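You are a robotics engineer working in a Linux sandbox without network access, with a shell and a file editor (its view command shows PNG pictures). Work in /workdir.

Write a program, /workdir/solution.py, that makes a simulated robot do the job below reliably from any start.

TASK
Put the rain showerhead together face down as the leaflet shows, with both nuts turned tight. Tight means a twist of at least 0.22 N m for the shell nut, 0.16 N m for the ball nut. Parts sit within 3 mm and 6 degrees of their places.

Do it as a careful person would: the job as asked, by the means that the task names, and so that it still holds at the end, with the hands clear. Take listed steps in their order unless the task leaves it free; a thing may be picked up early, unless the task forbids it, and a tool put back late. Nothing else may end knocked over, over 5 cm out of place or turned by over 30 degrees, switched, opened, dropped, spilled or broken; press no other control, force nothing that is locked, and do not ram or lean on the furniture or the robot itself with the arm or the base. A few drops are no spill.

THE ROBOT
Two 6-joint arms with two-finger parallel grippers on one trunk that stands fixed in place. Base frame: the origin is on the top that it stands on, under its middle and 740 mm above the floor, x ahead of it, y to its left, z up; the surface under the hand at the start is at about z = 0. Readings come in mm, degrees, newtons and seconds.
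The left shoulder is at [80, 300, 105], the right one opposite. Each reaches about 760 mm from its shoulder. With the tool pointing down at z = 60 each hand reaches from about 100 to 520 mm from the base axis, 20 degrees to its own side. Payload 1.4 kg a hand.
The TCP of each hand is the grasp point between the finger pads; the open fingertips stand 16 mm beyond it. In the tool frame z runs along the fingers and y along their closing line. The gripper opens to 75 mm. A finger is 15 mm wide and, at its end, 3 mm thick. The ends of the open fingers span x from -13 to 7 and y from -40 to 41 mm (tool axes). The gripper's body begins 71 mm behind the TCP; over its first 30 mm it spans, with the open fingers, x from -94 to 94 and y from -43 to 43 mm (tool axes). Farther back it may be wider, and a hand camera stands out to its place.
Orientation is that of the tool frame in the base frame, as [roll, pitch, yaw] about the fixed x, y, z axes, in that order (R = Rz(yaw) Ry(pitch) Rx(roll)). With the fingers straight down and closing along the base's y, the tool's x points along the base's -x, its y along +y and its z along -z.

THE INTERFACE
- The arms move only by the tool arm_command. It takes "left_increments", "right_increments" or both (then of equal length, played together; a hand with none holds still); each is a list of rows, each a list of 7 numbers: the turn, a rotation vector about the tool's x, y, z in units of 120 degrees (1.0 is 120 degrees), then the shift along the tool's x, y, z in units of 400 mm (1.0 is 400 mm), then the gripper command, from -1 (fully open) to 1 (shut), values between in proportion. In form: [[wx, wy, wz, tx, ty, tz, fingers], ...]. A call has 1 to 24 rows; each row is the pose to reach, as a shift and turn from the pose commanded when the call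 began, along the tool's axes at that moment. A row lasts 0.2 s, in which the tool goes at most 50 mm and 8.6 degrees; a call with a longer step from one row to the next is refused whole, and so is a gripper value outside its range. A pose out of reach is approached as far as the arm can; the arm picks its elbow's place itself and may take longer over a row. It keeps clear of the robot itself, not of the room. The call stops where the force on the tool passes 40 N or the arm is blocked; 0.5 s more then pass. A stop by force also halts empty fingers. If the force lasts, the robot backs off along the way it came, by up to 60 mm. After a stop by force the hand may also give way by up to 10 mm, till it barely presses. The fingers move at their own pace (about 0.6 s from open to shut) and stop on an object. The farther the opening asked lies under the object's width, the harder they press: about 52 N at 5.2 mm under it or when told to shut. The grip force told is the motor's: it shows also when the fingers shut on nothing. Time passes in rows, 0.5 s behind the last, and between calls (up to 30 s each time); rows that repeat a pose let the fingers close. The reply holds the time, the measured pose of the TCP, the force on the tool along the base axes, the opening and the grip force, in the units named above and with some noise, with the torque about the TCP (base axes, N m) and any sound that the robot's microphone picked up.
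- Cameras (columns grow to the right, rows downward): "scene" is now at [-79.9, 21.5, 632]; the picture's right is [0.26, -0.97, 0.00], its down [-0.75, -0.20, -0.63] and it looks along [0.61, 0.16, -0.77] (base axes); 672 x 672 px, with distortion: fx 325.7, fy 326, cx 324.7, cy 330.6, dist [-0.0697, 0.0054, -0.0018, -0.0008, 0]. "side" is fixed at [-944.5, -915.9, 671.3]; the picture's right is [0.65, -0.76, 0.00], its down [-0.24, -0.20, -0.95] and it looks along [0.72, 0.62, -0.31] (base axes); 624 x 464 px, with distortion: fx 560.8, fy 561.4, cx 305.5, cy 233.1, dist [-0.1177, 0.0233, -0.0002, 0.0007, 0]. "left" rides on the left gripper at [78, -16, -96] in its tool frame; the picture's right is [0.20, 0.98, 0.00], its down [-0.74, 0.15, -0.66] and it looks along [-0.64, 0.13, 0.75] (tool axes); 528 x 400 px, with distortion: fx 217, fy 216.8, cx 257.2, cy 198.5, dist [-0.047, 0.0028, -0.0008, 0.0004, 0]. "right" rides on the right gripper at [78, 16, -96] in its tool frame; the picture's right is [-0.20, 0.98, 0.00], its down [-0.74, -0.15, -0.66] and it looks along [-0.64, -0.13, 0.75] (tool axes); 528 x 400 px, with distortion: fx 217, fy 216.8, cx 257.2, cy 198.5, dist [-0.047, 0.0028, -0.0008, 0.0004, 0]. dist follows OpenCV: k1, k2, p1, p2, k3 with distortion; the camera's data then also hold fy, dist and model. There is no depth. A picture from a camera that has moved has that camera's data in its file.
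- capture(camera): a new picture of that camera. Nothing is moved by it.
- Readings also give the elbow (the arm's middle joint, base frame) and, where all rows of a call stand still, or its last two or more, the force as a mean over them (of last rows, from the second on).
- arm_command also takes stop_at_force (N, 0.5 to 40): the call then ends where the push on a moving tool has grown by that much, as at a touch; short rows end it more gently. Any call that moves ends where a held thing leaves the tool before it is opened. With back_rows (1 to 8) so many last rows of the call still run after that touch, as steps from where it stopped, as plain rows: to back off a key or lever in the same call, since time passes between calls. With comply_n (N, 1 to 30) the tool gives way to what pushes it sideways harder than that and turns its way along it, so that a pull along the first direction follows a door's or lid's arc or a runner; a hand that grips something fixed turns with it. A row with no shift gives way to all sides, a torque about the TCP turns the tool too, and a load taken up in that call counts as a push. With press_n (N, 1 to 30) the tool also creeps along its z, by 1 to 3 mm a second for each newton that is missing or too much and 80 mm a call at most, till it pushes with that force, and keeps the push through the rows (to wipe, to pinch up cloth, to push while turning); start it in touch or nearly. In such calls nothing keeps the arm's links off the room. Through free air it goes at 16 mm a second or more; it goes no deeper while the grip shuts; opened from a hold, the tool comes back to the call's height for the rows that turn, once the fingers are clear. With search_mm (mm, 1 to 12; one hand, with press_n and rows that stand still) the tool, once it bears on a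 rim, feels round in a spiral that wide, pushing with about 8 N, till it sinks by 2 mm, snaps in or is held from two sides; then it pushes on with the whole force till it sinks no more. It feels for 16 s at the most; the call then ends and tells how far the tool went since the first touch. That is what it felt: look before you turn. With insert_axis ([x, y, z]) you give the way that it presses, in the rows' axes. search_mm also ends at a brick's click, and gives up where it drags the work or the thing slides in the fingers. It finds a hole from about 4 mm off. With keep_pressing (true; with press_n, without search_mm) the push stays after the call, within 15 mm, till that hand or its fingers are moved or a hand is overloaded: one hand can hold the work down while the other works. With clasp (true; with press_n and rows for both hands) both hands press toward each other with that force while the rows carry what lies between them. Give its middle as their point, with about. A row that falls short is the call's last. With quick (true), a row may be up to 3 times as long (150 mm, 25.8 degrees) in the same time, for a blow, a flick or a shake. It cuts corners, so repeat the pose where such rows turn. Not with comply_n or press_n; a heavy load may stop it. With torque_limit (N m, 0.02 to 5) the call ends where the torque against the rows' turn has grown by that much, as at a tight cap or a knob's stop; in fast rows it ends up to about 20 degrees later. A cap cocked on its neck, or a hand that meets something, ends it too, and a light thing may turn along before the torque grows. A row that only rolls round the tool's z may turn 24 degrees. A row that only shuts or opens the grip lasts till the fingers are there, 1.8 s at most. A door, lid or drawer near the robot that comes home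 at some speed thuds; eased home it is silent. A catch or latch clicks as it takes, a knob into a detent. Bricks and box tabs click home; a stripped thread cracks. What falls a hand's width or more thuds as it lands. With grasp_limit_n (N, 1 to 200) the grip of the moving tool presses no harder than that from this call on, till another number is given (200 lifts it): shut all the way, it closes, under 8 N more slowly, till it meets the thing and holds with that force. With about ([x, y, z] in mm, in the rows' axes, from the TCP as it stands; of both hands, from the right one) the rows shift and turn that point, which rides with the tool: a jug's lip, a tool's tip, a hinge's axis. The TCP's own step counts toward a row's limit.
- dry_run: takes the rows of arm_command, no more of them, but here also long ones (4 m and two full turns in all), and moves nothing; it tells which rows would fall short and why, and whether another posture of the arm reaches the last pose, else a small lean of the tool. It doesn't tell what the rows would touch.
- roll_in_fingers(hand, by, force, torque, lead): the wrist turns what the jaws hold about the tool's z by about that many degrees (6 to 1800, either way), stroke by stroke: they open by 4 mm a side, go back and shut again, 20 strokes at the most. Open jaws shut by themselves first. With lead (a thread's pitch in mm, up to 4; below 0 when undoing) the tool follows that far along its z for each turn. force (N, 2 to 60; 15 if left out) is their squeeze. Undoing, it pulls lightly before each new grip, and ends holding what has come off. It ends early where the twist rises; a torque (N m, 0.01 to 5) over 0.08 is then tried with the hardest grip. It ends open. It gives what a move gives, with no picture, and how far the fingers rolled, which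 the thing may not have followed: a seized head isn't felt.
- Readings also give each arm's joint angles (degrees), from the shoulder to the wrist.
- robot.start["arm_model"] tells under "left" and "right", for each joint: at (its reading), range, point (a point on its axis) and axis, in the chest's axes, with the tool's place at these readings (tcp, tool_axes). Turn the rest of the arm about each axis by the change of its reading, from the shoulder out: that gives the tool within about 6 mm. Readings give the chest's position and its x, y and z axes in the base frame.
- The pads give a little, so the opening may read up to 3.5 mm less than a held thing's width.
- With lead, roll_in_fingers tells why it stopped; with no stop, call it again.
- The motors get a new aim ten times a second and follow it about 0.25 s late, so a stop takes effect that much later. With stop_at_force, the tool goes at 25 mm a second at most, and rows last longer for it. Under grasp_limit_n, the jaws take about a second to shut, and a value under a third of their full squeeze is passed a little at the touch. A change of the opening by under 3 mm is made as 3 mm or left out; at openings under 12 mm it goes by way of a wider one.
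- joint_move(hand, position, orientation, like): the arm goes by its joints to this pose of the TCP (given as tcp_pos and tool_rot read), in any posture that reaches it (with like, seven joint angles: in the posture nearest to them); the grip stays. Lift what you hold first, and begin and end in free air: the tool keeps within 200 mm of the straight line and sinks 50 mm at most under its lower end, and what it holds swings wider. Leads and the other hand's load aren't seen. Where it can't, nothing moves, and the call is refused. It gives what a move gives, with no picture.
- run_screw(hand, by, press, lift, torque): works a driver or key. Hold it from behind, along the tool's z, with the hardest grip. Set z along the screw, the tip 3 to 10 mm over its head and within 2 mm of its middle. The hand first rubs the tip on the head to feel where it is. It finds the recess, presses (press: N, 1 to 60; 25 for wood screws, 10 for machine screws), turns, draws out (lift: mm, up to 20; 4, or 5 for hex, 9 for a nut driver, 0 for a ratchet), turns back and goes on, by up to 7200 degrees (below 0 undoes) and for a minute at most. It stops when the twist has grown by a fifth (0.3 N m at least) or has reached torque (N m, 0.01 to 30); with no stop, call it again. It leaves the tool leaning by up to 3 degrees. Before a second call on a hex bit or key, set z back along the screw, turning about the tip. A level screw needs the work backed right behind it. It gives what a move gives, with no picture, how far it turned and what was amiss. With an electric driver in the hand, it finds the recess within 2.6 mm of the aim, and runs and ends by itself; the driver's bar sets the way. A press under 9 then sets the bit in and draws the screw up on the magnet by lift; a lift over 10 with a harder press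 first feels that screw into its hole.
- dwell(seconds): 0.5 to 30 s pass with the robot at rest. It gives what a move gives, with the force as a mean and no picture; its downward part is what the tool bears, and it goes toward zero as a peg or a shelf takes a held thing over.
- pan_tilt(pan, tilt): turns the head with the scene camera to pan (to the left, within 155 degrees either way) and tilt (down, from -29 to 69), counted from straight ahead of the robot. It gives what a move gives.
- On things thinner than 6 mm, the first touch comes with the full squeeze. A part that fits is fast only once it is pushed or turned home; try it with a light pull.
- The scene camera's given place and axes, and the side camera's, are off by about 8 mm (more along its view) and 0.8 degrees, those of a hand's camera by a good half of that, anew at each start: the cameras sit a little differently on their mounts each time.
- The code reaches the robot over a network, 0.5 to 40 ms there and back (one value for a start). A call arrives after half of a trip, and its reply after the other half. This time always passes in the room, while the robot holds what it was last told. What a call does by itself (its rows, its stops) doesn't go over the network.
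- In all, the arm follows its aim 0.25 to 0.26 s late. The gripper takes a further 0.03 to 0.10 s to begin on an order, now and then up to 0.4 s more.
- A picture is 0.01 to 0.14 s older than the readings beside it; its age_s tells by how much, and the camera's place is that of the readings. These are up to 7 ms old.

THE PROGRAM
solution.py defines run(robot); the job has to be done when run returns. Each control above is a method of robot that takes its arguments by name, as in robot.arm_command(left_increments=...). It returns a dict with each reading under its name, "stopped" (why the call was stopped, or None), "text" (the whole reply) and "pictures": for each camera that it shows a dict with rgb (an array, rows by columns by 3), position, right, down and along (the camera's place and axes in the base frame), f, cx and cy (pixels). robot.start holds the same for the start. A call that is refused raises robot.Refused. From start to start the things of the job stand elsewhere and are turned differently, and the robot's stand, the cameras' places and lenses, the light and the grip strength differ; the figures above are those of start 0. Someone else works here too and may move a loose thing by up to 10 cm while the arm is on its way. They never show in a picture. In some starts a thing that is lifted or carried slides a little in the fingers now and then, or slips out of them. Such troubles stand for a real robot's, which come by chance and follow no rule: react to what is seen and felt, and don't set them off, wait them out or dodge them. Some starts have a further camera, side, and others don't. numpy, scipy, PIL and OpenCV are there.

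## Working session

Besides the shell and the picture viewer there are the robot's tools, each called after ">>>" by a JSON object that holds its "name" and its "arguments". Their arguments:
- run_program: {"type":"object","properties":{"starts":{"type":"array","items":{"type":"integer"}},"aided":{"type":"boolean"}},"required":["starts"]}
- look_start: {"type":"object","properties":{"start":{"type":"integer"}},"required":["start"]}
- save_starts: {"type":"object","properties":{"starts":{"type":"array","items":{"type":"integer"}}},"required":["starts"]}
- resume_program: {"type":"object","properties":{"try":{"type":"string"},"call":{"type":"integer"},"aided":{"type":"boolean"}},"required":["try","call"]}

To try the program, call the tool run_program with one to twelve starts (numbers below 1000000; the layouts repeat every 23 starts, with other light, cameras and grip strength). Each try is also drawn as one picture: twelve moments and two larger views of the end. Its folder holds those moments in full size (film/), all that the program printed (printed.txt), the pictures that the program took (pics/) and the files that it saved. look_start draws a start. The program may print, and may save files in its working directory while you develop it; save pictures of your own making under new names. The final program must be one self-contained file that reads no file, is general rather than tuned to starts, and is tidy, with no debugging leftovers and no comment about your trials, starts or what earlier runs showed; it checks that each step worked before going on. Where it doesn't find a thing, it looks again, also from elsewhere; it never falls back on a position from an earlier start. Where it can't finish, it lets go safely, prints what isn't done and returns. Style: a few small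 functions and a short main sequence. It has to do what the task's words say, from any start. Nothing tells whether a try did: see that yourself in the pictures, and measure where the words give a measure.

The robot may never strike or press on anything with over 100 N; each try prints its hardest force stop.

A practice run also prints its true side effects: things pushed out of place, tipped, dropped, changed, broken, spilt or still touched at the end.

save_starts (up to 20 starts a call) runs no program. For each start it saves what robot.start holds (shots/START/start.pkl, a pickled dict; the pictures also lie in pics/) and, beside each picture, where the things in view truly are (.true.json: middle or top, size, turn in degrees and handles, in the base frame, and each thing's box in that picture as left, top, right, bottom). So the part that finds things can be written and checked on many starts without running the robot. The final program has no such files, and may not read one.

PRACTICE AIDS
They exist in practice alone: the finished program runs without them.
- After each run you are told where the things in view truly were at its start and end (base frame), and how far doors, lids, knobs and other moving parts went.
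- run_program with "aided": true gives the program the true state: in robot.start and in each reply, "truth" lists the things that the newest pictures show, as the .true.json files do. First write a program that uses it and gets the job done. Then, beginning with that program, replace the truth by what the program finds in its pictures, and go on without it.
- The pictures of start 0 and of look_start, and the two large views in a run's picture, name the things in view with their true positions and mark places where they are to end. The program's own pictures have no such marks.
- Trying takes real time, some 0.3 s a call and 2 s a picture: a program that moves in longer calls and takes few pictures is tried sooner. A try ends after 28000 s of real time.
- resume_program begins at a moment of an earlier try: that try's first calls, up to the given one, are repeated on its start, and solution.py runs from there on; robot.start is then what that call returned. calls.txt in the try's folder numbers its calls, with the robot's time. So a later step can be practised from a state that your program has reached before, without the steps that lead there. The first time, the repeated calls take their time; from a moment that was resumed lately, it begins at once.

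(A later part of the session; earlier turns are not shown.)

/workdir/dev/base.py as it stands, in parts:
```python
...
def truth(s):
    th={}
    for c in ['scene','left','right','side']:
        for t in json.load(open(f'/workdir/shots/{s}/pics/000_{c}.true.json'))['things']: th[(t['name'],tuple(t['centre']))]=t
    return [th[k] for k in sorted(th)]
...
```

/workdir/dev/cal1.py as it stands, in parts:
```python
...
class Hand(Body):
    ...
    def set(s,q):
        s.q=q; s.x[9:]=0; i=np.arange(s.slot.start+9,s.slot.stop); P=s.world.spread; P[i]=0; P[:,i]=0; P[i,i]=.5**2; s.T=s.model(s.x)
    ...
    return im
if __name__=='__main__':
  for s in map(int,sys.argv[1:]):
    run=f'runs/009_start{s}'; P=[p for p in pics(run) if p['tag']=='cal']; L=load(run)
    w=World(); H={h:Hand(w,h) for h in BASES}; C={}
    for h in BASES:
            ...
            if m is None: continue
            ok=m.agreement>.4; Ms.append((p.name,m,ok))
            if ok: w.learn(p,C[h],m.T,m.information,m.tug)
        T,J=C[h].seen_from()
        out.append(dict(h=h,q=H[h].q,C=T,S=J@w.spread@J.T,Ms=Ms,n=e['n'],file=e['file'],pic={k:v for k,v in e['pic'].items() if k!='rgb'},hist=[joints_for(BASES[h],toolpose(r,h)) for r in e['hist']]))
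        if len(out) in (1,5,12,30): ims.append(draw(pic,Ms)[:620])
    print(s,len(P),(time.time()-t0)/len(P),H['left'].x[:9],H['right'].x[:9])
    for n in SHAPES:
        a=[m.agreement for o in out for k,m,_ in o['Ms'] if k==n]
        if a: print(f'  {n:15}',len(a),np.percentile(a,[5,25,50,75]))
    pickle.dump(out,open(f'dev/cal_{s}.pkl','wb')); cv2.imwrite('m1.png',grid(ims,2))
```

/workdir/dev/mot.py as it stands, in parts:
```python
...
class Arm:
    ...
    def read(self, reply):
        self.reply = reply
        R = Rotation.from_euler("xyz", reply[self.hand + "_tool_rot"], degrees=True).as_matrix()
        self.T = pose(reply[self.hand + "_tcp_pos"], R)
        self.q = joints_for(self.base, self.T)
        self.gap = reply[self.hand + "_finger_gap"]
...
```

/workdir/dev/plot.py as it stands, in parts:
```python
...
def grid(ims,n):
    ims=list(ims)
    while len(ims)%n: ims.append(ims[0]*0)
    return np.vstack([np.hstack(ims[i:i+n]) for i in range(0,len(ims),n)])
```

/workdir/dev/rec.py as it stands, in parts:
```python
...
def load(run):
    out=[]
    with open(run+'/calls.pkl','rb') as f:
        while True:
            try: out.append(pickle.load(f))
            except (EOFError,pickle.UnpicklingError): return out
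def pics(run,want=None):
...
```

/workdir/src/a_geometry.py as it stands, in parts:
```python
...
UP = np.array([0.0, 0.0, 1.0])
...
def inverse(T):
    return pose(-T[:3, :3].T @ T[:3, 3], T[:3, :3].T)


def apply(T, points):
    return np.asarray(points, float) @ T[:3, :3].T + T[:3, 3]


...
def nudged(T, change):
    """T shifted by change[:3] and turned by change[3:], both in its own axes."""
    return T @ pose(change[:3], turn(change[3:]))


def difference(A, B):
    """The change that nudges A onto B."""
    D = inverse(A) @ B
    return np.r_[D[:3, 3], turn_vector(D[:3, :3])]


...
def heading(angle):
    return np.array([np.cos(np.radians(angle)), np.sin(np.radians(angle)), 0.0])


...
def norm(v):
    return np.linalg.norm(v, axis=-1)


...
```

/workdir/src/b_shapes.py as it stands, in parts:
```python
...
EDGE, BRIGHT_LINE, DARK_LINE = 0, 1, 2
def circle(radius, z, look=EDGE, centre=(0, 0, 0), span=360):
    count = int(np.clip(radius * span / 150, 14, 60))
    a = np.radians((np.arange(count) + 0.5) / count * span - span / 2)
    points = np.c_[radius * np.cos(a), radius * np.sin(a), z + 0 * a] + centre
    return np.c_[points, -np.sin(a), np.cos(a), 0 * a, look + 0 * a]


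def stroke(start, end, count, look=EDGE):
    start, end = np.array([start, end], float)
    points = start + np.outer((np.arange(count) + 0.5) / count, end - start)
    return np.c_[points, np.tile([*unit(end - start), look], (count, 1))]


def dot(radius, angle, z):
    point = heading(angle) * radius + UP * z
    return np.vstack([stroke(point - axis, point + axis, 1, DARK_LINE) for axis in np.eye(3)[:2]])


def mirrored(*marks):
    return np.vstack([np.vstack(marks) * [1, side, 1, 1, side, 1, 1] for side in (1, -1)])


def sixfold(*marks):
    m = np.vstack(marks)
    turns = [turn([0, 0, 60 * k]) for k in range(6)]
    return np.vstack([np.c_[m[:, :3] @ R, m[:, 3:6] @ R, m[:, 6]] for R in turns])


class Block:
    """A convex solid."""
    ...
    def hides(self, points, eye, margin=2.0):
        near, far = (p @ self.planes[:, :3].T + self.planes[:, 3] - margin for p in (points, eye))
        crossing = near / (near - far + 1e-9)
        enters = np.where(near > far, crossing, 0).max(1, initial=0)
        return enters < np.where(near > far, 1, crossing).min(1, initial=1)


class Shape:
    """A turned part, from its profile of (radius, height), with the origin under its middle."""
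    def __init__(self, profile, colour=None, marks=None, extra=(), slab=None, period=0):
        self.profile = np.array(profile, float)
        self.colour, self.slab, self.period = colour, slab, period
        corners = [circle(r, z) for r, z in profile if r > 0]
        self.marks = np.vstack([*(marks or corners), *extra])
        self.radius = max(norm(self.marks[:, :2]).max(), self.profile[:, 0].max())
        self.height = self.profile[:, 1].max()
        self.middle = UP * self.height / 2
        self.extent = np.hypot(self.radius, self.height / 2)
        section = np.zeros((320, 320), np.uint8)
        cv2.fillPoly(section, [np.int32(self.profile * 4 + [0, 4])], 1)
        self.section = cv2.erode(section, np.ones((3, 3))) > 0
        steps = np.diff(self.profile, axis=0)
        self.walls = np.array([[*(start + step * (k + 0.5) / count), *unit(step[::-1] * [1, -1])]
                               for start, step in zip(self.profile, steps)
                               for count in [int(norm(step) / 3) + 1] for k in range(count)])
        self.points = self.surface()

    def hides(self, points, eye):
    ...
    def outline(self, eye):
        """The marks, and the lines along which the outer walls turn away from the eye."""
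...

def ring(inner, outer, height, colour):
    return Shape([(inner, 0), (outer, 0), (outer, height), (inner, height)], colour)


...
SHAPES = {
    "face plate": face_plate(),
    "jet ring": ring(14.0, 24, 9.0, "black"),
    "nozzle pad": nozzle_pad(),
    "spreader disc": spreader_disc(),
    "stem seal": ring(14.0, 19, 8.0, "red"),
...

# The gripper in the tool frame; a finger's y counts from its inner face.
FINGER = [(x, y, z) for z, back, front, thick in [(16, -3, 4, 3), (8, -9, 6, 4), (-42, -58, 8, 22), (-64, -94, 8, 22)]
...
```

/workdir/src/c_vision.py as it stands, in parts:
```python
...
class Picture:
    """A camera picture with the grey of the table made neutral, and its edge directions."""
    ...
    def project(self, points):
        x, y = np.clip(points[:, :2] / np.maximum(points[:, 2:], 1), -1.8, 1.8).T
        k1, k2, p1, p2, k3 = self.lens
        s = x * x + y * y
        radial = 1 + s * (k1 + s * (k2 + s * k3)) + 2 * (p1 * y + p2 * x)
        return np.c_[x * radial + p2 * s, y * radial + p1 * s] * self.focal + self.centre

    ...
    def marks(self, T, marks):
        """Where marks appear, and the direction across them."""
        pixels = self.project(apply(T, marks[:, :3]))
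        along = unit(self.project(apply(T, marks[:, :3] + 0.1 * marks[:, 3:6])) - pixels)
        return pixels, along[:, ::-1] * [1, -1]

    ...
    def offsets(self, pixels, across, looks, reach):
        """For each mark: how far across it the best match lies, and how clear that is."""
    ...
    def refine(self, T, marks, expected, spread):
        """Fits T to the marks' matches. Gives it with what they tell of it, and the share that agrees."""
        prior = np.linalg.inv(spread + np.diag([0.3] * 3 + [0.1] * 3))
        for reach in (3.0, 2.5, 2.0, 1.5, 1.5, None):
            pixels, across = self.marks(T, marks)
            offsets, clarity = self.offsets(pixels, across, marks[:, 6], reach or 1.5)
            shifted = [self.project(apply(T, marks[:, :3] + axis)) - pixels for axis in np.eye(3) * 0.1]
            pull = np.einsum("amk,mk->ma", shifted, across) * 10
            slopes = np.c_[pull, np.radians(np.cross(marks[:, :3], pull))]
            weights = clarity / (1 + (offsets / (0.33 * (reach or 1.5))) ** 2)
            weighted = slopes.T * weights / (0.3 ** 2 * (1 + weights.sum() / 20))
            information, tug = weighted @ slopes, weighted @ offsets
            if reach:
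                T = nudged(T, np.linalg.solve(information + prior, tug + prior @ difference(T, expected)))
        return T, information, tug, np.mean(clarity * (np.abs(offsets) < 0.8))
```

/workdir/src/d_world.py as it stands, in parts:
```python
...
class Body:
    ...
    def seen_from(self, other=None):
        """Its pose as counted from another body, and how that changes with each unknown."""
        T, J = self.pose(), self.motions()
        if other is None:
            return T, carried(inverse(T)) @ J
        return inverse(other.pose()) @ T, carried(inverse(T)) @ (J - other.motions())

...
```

View /workdir/m1.png

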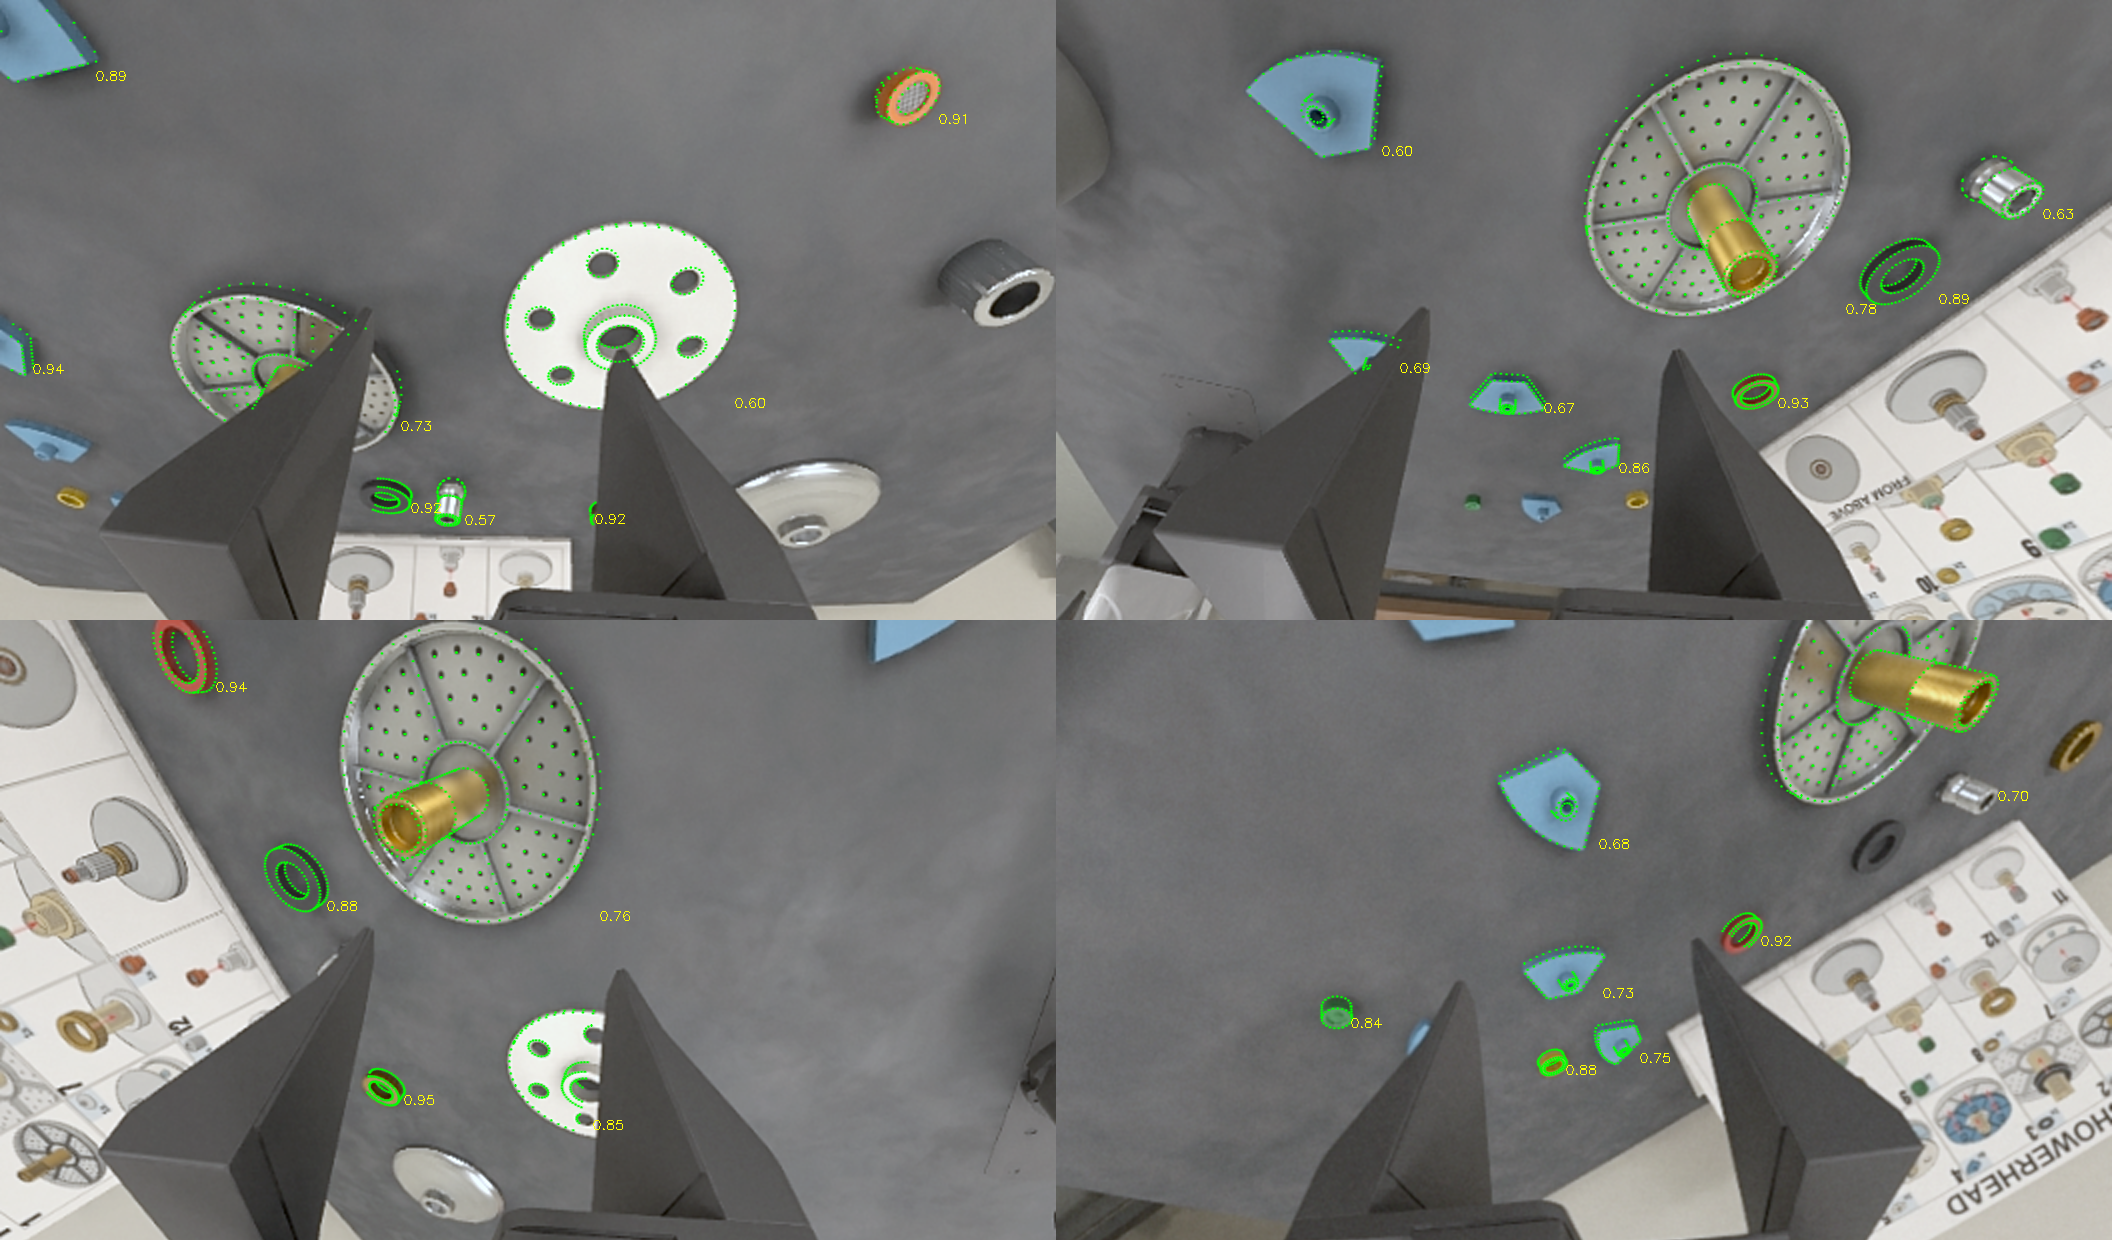

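```bash
cd /workdir; python - <<'E'
s=open('dev/cal1.py').read()
s=s.replace("""    run=f'runs/009_start{s}'; P=[p for p in pics(run) if p['tag']=='cal']; L=load(run)
""","""    P,L=data(s)
""").replace("if __name__","""def data(s):
    if s==0:
        import base
        d=pickle.load(open('runs/005_start0/log.pkl','rb')); st=d['start']; st['truth']=base.truth(0)+[dict(name='ball nut',centre=[418,517,16],yaw=0)]
        return [dict(cam=e['hand'],pic=e['pic'],read=e['read'],n=i,file=None,hist=[]) for i,e in enumerate(d['log'])],[dict(data=st)]
    run=f'runs/009_start{s}'; P=pics(run); L=load(run); T=L[0]['data']['truth']
    for e in P:
        for t in e['truth'] or []:
            if not any(u['name']==t['name'] and (t['name']!='nozzle pad' or norm(np.subtract(u['centre'],t['centre']))<40) for u in T): T.append(t)
    return [p for p in P if p['tag']=='cal'],L
if __name__""")
s=s.replace("Ms.append((p.name,m,ok))","Ms.append((p.name,m,ok)); m.part=p").replace("        T,J=C[h].seen_from()\n","        T,J=C[h].seen_from()\n        for _,m,_ in Ms: m.final=m.part.seen_from(C[h])[0]; m.part=w.parts.index(m.part)\n")
s=s.replace("pic={k:v for k,v in e['pic'].items() if k!='rgb'}","pic=e['pic']")
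s=s.replace("""    for n in SHAPES:
        a=[m.agreement for o in out for k,m,_ in o['Ms'] if k==n]
        if a: print(f'  {n:15}',len(a),np.percentile(a,[5,25,50,75]))""","""    print('  ',' '.join(f'{n.split()[0][:2]}{n.split()[1][:4]} {np.percentile(a,10):.2f}/{np.median(a):.2f}' for n in SHAPES for a in [[m.agreement for o in out for k,m,_ in o['Ms'] if k==n]] if a))""")
open('dev/cal1.py','w').write(s)
E
cat > dev/geo.py <<'E'
"fits the float literals of one shape's source to the stored matches"
from cal1 import *
import re,glob,b_shapes
SRC='/workdir/src/b_shapes.py'
def span(src,name):
    m=re.search(rf'    "{name}": (.*),\n',src); f=re.fullmatch(r'(\w+)\(\)',m.group(1))
    if f:
        m=re.search(rf'def {f.group(1)}\(\):\n(?:    .*\n)+',src); return m.span(),lambda t:(exec(t,g:=dict(vars(b_shapes))),g[f.group(1)]())[1]
    return m.span(1),lambda t:eval(t,vars(b_shapes))
def fit(name,OBS,write,maxd=260):
    src=open(SRC).read(); (a,b),ev=span(src,name); text=src[a:b]
    lits=sorted(set(re.findall(r'\d+\.\d+',text)),key=text.index); x0=np.array(lits,float); x=x0.copy()
    sub=lambda v:re.sub(r'\d+\.\d+',lambda m:v[lits.index(m.group(0))],text)
    make=lambda x:ev(sub([repr(float(v)) for v in x]))
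    obs=sorted([(pic,m) for pic,k,m in OBS if k==name],key=lambda o:norm(o[1].final[:3,3])); obs=[o for i,o in enumerate(obs) if i<15 or norm(o[1].final[:3,3])<maxd][:70]
    Ts=[m.final for _,m in obs]; n=len(x); pcs=[Picture(p) for p,_ in obs]
    for it,reach in enumerate((3,3,2.5,2,2,1.5,1.5)):
        S=make(x); D=[make(x+d*1e-4) for d in np.eye(n)]; A=np.eye(n)/2**2; g=(x0-x)/2**2; ag=[]; rs=[]
        for i,((_,m),pic) in enumerate(zip(obs,pcs)):
            T=Ts[i]; eye=inverse(T)[:3,3]; M=S.outline(eye); Ms=[d.outline(eye) for d in D]
            if any(len(k)!=len(M) for k in Ms): continue
            keep=(norm(M[:,None,:3]-m.marks[None,:,:3]).min(1)<3.5)&~S.hides(M[:,:3],eye); M=M[keep]
            if len(M)<10: continue
            px,ac=pic.marks(T,M); off,cl=pic.offsets(px,ac,M[:,6],reach)
            pull=np.einsum('amk,mk->ma',[pic.project(apply(T,M[:,:3]+e))-px for e in np.eye(3)*.1],ac)*10
            J=np.c_[pull,np.radians(np.cross(M[:,:3],pull)),np.array([((k[keep,:3]-M[:,:3])*pull).sum(1)*1e4 for k in Ms]).T]
            w=cl/(1+(off/(.33*reach))**2); W=J.T*w/(.3**2*(1+w.sum()/40)); N=W@J; t=W@off
            pr=np.diag(1/np.array([.6]*3+[.3]*3)**2); N[:6,:6]+=pr; t[:6]+=pr@difference(T,m.final)
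            K=np.linalg.inv(N[:6,:6]); A+=N[6:,6:]-N[6:,:6]@K@N[:6,6:]; g+=t[6:]-N[6:,:6]@K@t[:6]
            rs.append((i,K,t[:6],N[:6,6:])); ag.append(np.mean(cl*(np.abs(off)<.8)))
        dx=np.linalg.solve(A,g); x+=dx
        for i,K,t,B in rs: Ts[i]=nudged(Ts[i],K@(t-B@dx))
        if it==0: a0=np.mean(ag)
    print(name,len(obs),f'{a0:.2f}->{np.mean(ag):.2f}',' '.join(f'{l}>{v:.2f}'+(f'(±{s:.1f})' if s>.15 else '') for l,v,s in zip(lits,x,np.sqrt(np.diag(np.linalg.inv(A))))),'dz',np.round(np.mean([difference(m.final,T)[2] for (_,m),T in zip(obs,Ts)]),2))
    if write:
        v=[]
        for k in x:
            k=round(k,1)
            while f'{k:.1f}' in v: k+=.1
            v.append(f'{k:.1f}')
        open(SRC,'w').write(src[:a]+sub(v)+src[b:])
if __name__=='__main__':
    OBS=[(o['pic'],k,m) for f in glob.glob('dev/cal_*.pkl') for o in pickle.load(open(f,'rb')) for k,m,ok in o['Ms'] if ok]
    for name in SHAPES:
        if len(sys.argv)<3 or any(k in name for k in sys.argv[2:]): fit(name,OBS,sys.argv[1]=='w')
E
(python dev/cal1.py 0 1 3 5 & python dev/cal1.py 8 10 22; wait); python dev/geo.py n
```

```text
8 55 0.1742546254938299 [-0.1   0.99 -0.2   0.73 -0.94  1.01 -0.1  -2.34  4.26] [ 0.27 -0.44 -0.31  4.09  0.44 -2.95 13.09 -0.01 -1.6 ]
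   faplat 0.53/0.63 jering 0.63/0.76 nopad 0.57/0.67 spdisc 0.48/0.60 stseal 0.66/0.85 bashel 0.50/0.69 shnut 0.75/0.83 fllimi 0.71/0.85 baseat 0.63/0.85 bajoin 0.46/0.56 instra 0.68/0.77
10 27 0.13295405882376213 [ 0.29  0.38 -0.21  1.03  1.13 -0.62 -0.18  2.08  1.97] [0. 0. 0. 0. 0. 0. 0. 0. 0.]
   faplat 0.52/0.59 jering 0.62/0.69 nopad 0.56/0.60 spdisc 0.35/0.55 stseal 0.60/0.68 bashel 0.52/0.55 shnut 0.66/0.74 baseat 0.61/0.69 bajoin 0.46/0.53 instra 0.59/0.67
22 56 0.1447813425745283 [-1.15  0.54  1.42  2.8  -2.06 -3.08 14.38  3.91  6.13] [ 0.23  0.53  0.34 -1.29 -0.5  -5.89 -4.45 -0.5   5.23]
   faplat 0.63/0.69 jering 0.71/0.83 nopad 0.61/0.72 spdisc 0.60/0.67 stseal 0.90/0.91 bashel 0.69/0.77 shnut 0.86/0.91 fllimi 0.78/0.93 baseat 0.76/0.84 bajoin 0.59/0.63 instra 0.73/0.80
0 51 0.10218163565093395 [ 0.63  1.25 -4.24  8.56  0.72 -1.1  18.23  2.17  0.36] [ -0.14  -2.2   -1.35   4.76  -2.51  -1.14   3.74  -1.41 -11.17]
   faplat 0.25/0.60 jering 0.68/0.81 nopad 0.42/0.67 spdisc 0.36/0.62 stseal 0.34/0.64 bashel 0.50/0.60 shnut 0.53/0.80 fllimi 0.68/0.77 baseat 0.69/0.74 bajoin 0.58/0.69 banut 0.45/0.81 instra 0.74/0.76
1 56 0.13540892515863692 [ 0.08  0.46 -0.63  2.52 -0.74  1.32  5.25 -2.78 -2.68] [ -0.34   0.09  -1.52  -1.04   0.76  -1.49 -15.58   2.67  -9.02]
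   faplat 0.65/0.72 jering 0.82/0.87 nopad 0.60/0.73 spdisc 0.58/0.68 stseal 0.83/0.91 bashel 0.78/0.81 shnut 0.91/0.95 fllimi 0.56/0.87 baseat 0.74/0.79 bajoin 0.57/0.63 instra 0.79/0.88
3 55 0.12185248028148304 [ 0.39  0.38  1.85 -2.64  2.37  2.16 -2.41  3.56  3.48] [ 0.49  0.67  1.1   0.41  1.66  5.18  4.96 -3.46  7.12]
   faplat 0.45/0.54 jering 0.53/0.58 nopad 0.52/0.66 spdisc 0.41/0.61 stseal 0.52/0.75 bashel 0.47/0.56 shnut 0.66/0.70 fllimi 0.59/0.73 baseat 0.47/0.84 bajoin 0.32/0.46 instra 0.45/0.58
5 56 0.16141888073512486 [-0.14  0.29 -1.48 -0.15  0.34 -2.38 -8.02  2.89 -1.28] [ -0.2    0.68  -2.69  -0.68   1.16  -0.55 -14.87   3.88 -13.36]
   faplat 0.65/0.71 jering 0.78/0.87 nopad 0.65/0.77 spdisc 0.53/0.65 stseal 0.88/0.92 bashel 0.68/0.74 shnut 0.85/0.93 fllimi 0.80/0.91 baseat 0.80/0.90 bajoin 0.48/0.65 banut 0.69/0.78 instra 0.70/0.81
face plate 46 0.61->0.79 34.4>35.03 11.1>10.99 45.1>46.03 17.1>17.01 7.1>7.00 54.9>56.03 20.1>20.00 63.7>65.05 10.3>10.01 21.1>20.99 3.1>3.27 7.2>8.57 73.5>73.71 13.0>12.84 26.2>26.32 7.3>8.87 13.2>12.92 46.0>46.20 12.9>12.46 10.0>10.34 dz -0.25
jet ring 30 0.67->0.77 14.0>13.69 9.0>8.02 dz 0.24
nozzle pad 70 0.56->0.79 22.0>20.28 14.0>13.49 12.0>12.49(±1.7) 33.5>32.56(±1.0) 3.5>3.75 6.1>3.94 8.0>8.25 49.5>48.02 6.5>6.08 dz 0.01
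spreader disc 16 0.52->0.93 8.5>7.91 3.0>4.18 50.0>48.14 14.0>13.65 21.0>19.92 dz 0.73
stem seal 15 0.71->0.84 14.0>13.58 8.0>6.96 dz 0.42
back shell 15 0.45->0.78 5.0>5.36(±2.0) 21.0>21.12 23.0>24.11 14.0>13.55 20.8>21.11 dz -0.43
shell nut 15 0.75->0.86 13.5>13.47 11.0>9.86 dz 0.22
flow limiter 20 0.72->0.86 12.0>10.89 dz 0.29
ball seat 18 0.80->0.92 10.0>9.56 10.1>9.04 dz 0.06
ball joint 15 nan->nan 12.5>12.50(±2.0) 11.0>11.00(±2.0) 10.5>10.50(±2.0) 21.0>21.00(±2.0) 7.5>7.50(±2.0) 10.2>10.20(±2.0) dz 0.0
ball nut 15 0.65->0.74 11.5>11.19 17.8>17.66(±0.2) 31.0>30.86(±0.2) dz -0.66
inlet strainer 15 nan->nan 6.5>6.50(±2.0) 7.0>7.00(±2.0) 9.5>9.50(±2.0) 5.5>5.50(±2.0) dz 0.0
numpy/_core/fromnumeric.py:3860: RuntimeWarning: Mean of empty slice.
  return _methods._mean(a, axis=axis, dtype=dtype,
numpy/_core/_methods.py:144: RuntimeWarning: invalid value encountered in scalar divide
  ret = ret.dtype.type(ret / rcount)
```

```bash
cd /workdir; python - <<'E'
s=open('src/b_shapes.py').read()
a=s.index("def ring("); b=s.index("# The gripper in the tool")
s=s[:a]+'''def ring(inner, outer, bottom, top, colour):
    return Shape([(inner, bottom), (outer, bottom), (outer, top), (inner, top)], colour)


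def face_plate():
    rows = [(35, 11), (46, 17), (56, 7), (56, 20), (65, 10), (65, 21)]
    sector = sixfold(mirrored(*[dot(r, angle, 3.2) for r, angle in rows]), dot(46, 0, 3.2), dot(65, 0, 3.2),
                     stroke(heading(30) * 30 + UP * 8.6, heading(30) * 68 + UP * 8.6, 6, BRIGHT_LINE))
    marks = [sector, circle(75, 0.1), circle(73.7, 12.8, BRIGHT_LINE), circle(26.3, 8.9, BRIGHT_LINE),
             circle(13, 3.2), circle(13, 46.2), circle(12.5, 76.0), circle(10.3, 76.1)]
    profile = [(0, 0), (75, 0), (75, 13), (72, 13), (72, 3), (13, 3), (13, 76), (10, 76), (10, 70), (0, 70)]
    return Shape(profile, marks=marks, period=60)


def nozzle_pad():
    """The origin is under the boss and x points to the plate's rim."""
    inner, outer = np.array([-20.3, 13.5, 0]), np.array([13, 32.9, 0])
    marks = [circle(3.8, 20.0)]
    for z in (0.1, 8.2):
        arc = circle(70, z, centre=(-48.0, 0, 0), span=54)[::2]
        marks += [arc, mirrored(stroke(inner + UP * z, outer + UP * z, 9),
                                stroke(inner + UP * z, inner * [1, 0, 0] + UP * z, 3))]
    plan = np.vstack([arc[:, :3] * [1, 1, 0], inner, outer, inner * [1, -1, 0], outer * [1, -1, 0]])
    slab = Block(np.vstack([plan + UP * 0.1, plan + UP * 8.2]))
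    return Shape([(3, 8), (6.1, 8), (6.1, 18), (3.8, 20.0)], "blue", marks, slab=slab, period=360)


def spreader_disc():
    holes = sixfold(circle(7.9, 4.2, centre=(48, 0, 0)))
    profile = [(13.6, 0.7), (69.0, 0.7), (69.0, 4.3), (20.0, 4.3), (20.0, 14.0), (13.6, 14.0)]
    return Shape(profile, "white", extra=[holes], period=60)


def back_shell():
    profile = [(72, 0), (75, 0), (75, 5), (66, 11), (45, 19), (21.1, 24.1), (21.1, 35.0), (13.6, 35.0), (13.6, 20)]
    return Shape(profile, marks=[circle(75.0, 0.1), circle(21.1, 24.1), circle(21.0, 35.0), circle(13.6, 35.0)])


def ball_joint():
    ball = [(12.5 * np.sin(a), 11.0 - 12.5 * np.cos(a)) for a in np.radians(np.arange(30, 136, 15))]
    profile = [(0, 0), *ball, (10.5, 21.0), (10.5, 39.0), (7.5, 39.0), (7.5, 30), (0, 30)]
    return Shape(profile, marks=[circle(10.5, 21.0), circle(10.2, 38.9), circle(7.5, 39.0)])


def ball_nut():
    profile = [(14, 0), (18.0, 0), (18.0, 31), (11.2, 32.0), (11.2, 29), (14, 29)]
    return Shape(profile, marks=[circle(18.0, 0.1), circle(17.7, 30.9), circle(11.2, 32.0)])


SHAPES = {
    "face plate": face_plate(),
    "jet ring": ring(13.7, 24.0, 0.3, 8.3, "black"),
    "nozzle pad": nozzle_pad(),
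    "spreader disc": spreader_disc(),
    "stem seal": ring(13.6, 19.0, 0.4, 7.4, "red"),
    "back shell": back_shell(),
    "shell nut": ring(13.5, 21.0, 0.3, 10.3, "brass"),
    "flow limiter": ring(0, 9.0, 0.3, 11.3, "green"),
    "ball seat": ring(9.6, 13.0, 0.3, 9.3, "yellow"),
    "ball joint": ball_joint(),
    "ball nut": ball_nut(),
    "inlet strainer": Shape([(0, 0.3), (6.5, 0.3), (6.5, 7.0), (9.5, 7.0), (9.5, 15.5), (5.5, 15.5), (0, 15.5)], "orange"),
}

'''+s[b:]
s=s.replace("int(norm(step) / 3)","int(norm(step) / 3.14)")
open('src/b_shapes.py','w').write(s)
E
sed -i 's/pr=np.diag(1\/np.array(\[.6\]\*3+\[.3\]\*3)/pr=np.diag(1\/np.array([.4]*3+[.2]*3)/' dev/geo.py
for i in 1 2; do (python dev/cal1.py 0 1 3 5 & python dev/cal1.py 8 10 22; wait) >/dev/null; python dev/geo.py w; echo; done
```

```text
face plate 49 0.76->0.78 3.2>3.32 8.6>8.59 0.1>3.63(±0.4) 73.7>73.67 12.8>12.94 26.3>26.33 8.9>8.88 46.2>46.20 12.5>12.48 76.0>75.77 10.3>9.86 76.1>74.71 dz 0.0
jet ring 29 0.74->0.76 13.7>13.63 24.0>23.93 0.3>0.34 8.3>8.30 dz 0.0
nozzle pad 70 0.81->0.88 20.3>19.91 13.5>13.47 32.9>32.61 3.8>3.82 20.0>19.50 0.1>0.70 8.2>8.33 48.0>47.66 6.1>6.14 dz -0.01
spreader disc 18 0.91->0.95 7.9>7.92 4.2>4.34 13.6>13.52 0.7>1.43(±0.2) 69.0>69.01 4.3>4.14(±0.2) 20.0>19.85 14.0>14.16 dz 0.0
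stem seal 15 0.84->0.87 13.6>13.53 19.0>19.00 0.4>0.67(±0.2) 7.4>7.53(±0.2) dz 0.0
back shell 15 0.75->0.81 21.1>21.07 24.1>24.06(±0.2) 35.0>34.96 13.6>13.50 75.0>74.53(±0.2) 0.1>0.48(±0.4) 21.0>20.98 dz -0.03
shell nut 15 0.81->0.87 13.5>13.42 21.0>20.90 0.3>0.48(±0.2) 10.3>10.27(±0.2) dz 0.0
flow limiter 20 0.84->0.88 9.0>8.94 0.3>0.39 11.3>11.21 dz -0.0
ball seat 17 0.90->0.93 9.6>9.45 13.0>12.86 0.3>0.26(±0.2) 9.3>9.25(±0.2) dz -0.0
ball joint 15 0.57->0.75 12.5>11.81 11.0>9.16(±0.2) 10.5>10.26 21.0>20.82(±0.2) 39.0>38.76(±0.2) 7.5>7.03 10.2>9.73 38.9>38.75(±0.2) dz -0.01
ball nut 15 0.75->0.82 18.0>17.50 11.2>11.12 32.0>31.86 0.1>-0.19(±0.2) 17.7>17.46 30.9>30.92 dz -0.0
inlet strainer 15 0.79->0.87 0.3>0.51(±0.3) 6.5>6.29 7.0>7.86(±0.2) 9.5>9.52 15.5>15.34(±0.2) 5.5>5.98 dz 0.0

face plate 50 0.77->0.80 3.3>3.22 8.6>8.48 3.6>4.87(±0.3) 73.7>73.65 12.9>12.84 26.3>26.32 8.9>8.77 46.2>46.04 12.5>12.51 75.8>75.55 9.9>10.21 74.7>74.22(±0.2) dz 0.0
jet ring 30 0.73->0.77 13.6>13.61 23.9>23.88 0.3>0.35 8.3>8.29 dz -0.0
nozzle pad 70 0.85->0.87 19.9>19.82 13.5>13.45 32.6>32.52 3.8>3.82 19.5>19.53 0.7>0.79 8.3>8.39 47.7>47.66 6.1>6.15 dz -0.01
spreader disc 17 0.93->0.95 7.9>7.93 4.3>4.25 13.5>13.51 1.4>1.44(±0.2) 69.0>69.00 4.1>4.03(±0.2) 19.8>19.83 14.2>14.08 dz -0.0
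stem seal 15 0.85->0.87 13.5>13.47 19.0>18.94 0.7>0.72(±0.2) 7.5>7.57(±0.2) dz 0.0
back shell 15 0.75->0.80 21.1>20.98 24.1>24.00(±0.2) 35.0>35.12 13.5>13.44 74.5>73.66(±0.9) 0.5>0.14(±0.7) 21.0>20.91 dz -0.0
shell nut 15 0.82->0.87 13.4>13.40 20.9>20.87 0.5>0.54(±0.2) 10.3>10.33(±0.2) dz 0.0
flow limiter 19 0.82->0.86 8.9>8.92 0.4>0.46 11.2>11.23 dz 0.0
ball seat 19 0.89->0.92 9.4>9.44 12.9>12.83 0.3>0.29(±0.2) 9.3>9.24(±0.2) dz -0.0
ball joint 15 0.72->0.78 11.8>10.71 9.2>7.99(±0.2) 10.3>10.24 20.8>20.77(±0.2) 38.8>38.61(±0.2) 7.0>6.98 9.7>9.71 38.7>38.63(±0.2) dz -0.0
ball nut 15 0.77->0.83 17.5>17.39 11.1>11.05 31.9>31.79 0.2>0.22(±0.2) 17.6>17.34 30.9>30.87 dz -0.0
inlet strainer 15 0.85->0.87 0.5>0.58(±0.3) 6.3>6.26 7.9>7.92(±0.2) 9.5>9.52 15.3>15.31(±0.2) 6.0>5.97 dz 0.0
```

```bash
cd /workdir; cat > dev/ov.py <<'E'
from cal1 import *
import glob
def crop(pic,T,marks,size=320,pad=1.25,dots=True):
    px,_=pic.marks(T,marks); c=(px.min(0)+px.max(0))/2; z=size/(np.ptp(px,axis=0).max()*pad+6)
    M=np.array([[-z,0,size/2+z*c[0]],[0,-z,size/2+z*c[1]]])
    im=cv2.warpAffine((255*np.clip(pic.rgb[...,::-1]/255,0,1)**.7).astype(np.uint8),M,(size,size),flags=cv2.INTER_CUBIC)
    if dots:
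        for u in px@M[:,:2].T+M[:,2]: cv2.circle(im,tuple(np.int32(u*16)),14,(0,255,0),-1,cv2.LINE_AA,4)
    return im
if __name__=='__main__':
    OBS=[(o['pic'],k,m,f) for f in sorted(glob.glob('dev/cal_*.pkl')) for o in pickle.load(open(f,'rb')) for k,m,ok in o['Ms']]
    ims=[]
    for name in sys.argv[1:]:
        O=sorted([o for o in OBS if o[1]==name],key=lambda o:norm(o[2].final[:3,3])/len(o[2].marks))
        for p,k,m,f in O[:18:3]: ims.append(crop(Picture(p),m.final,m.marks))
    cv2.imwrite('m1.png',grid(ims,6))
E
python dev/ov.py "back shell" "ball joint" "ball nut"
```

```text
(no output)
```

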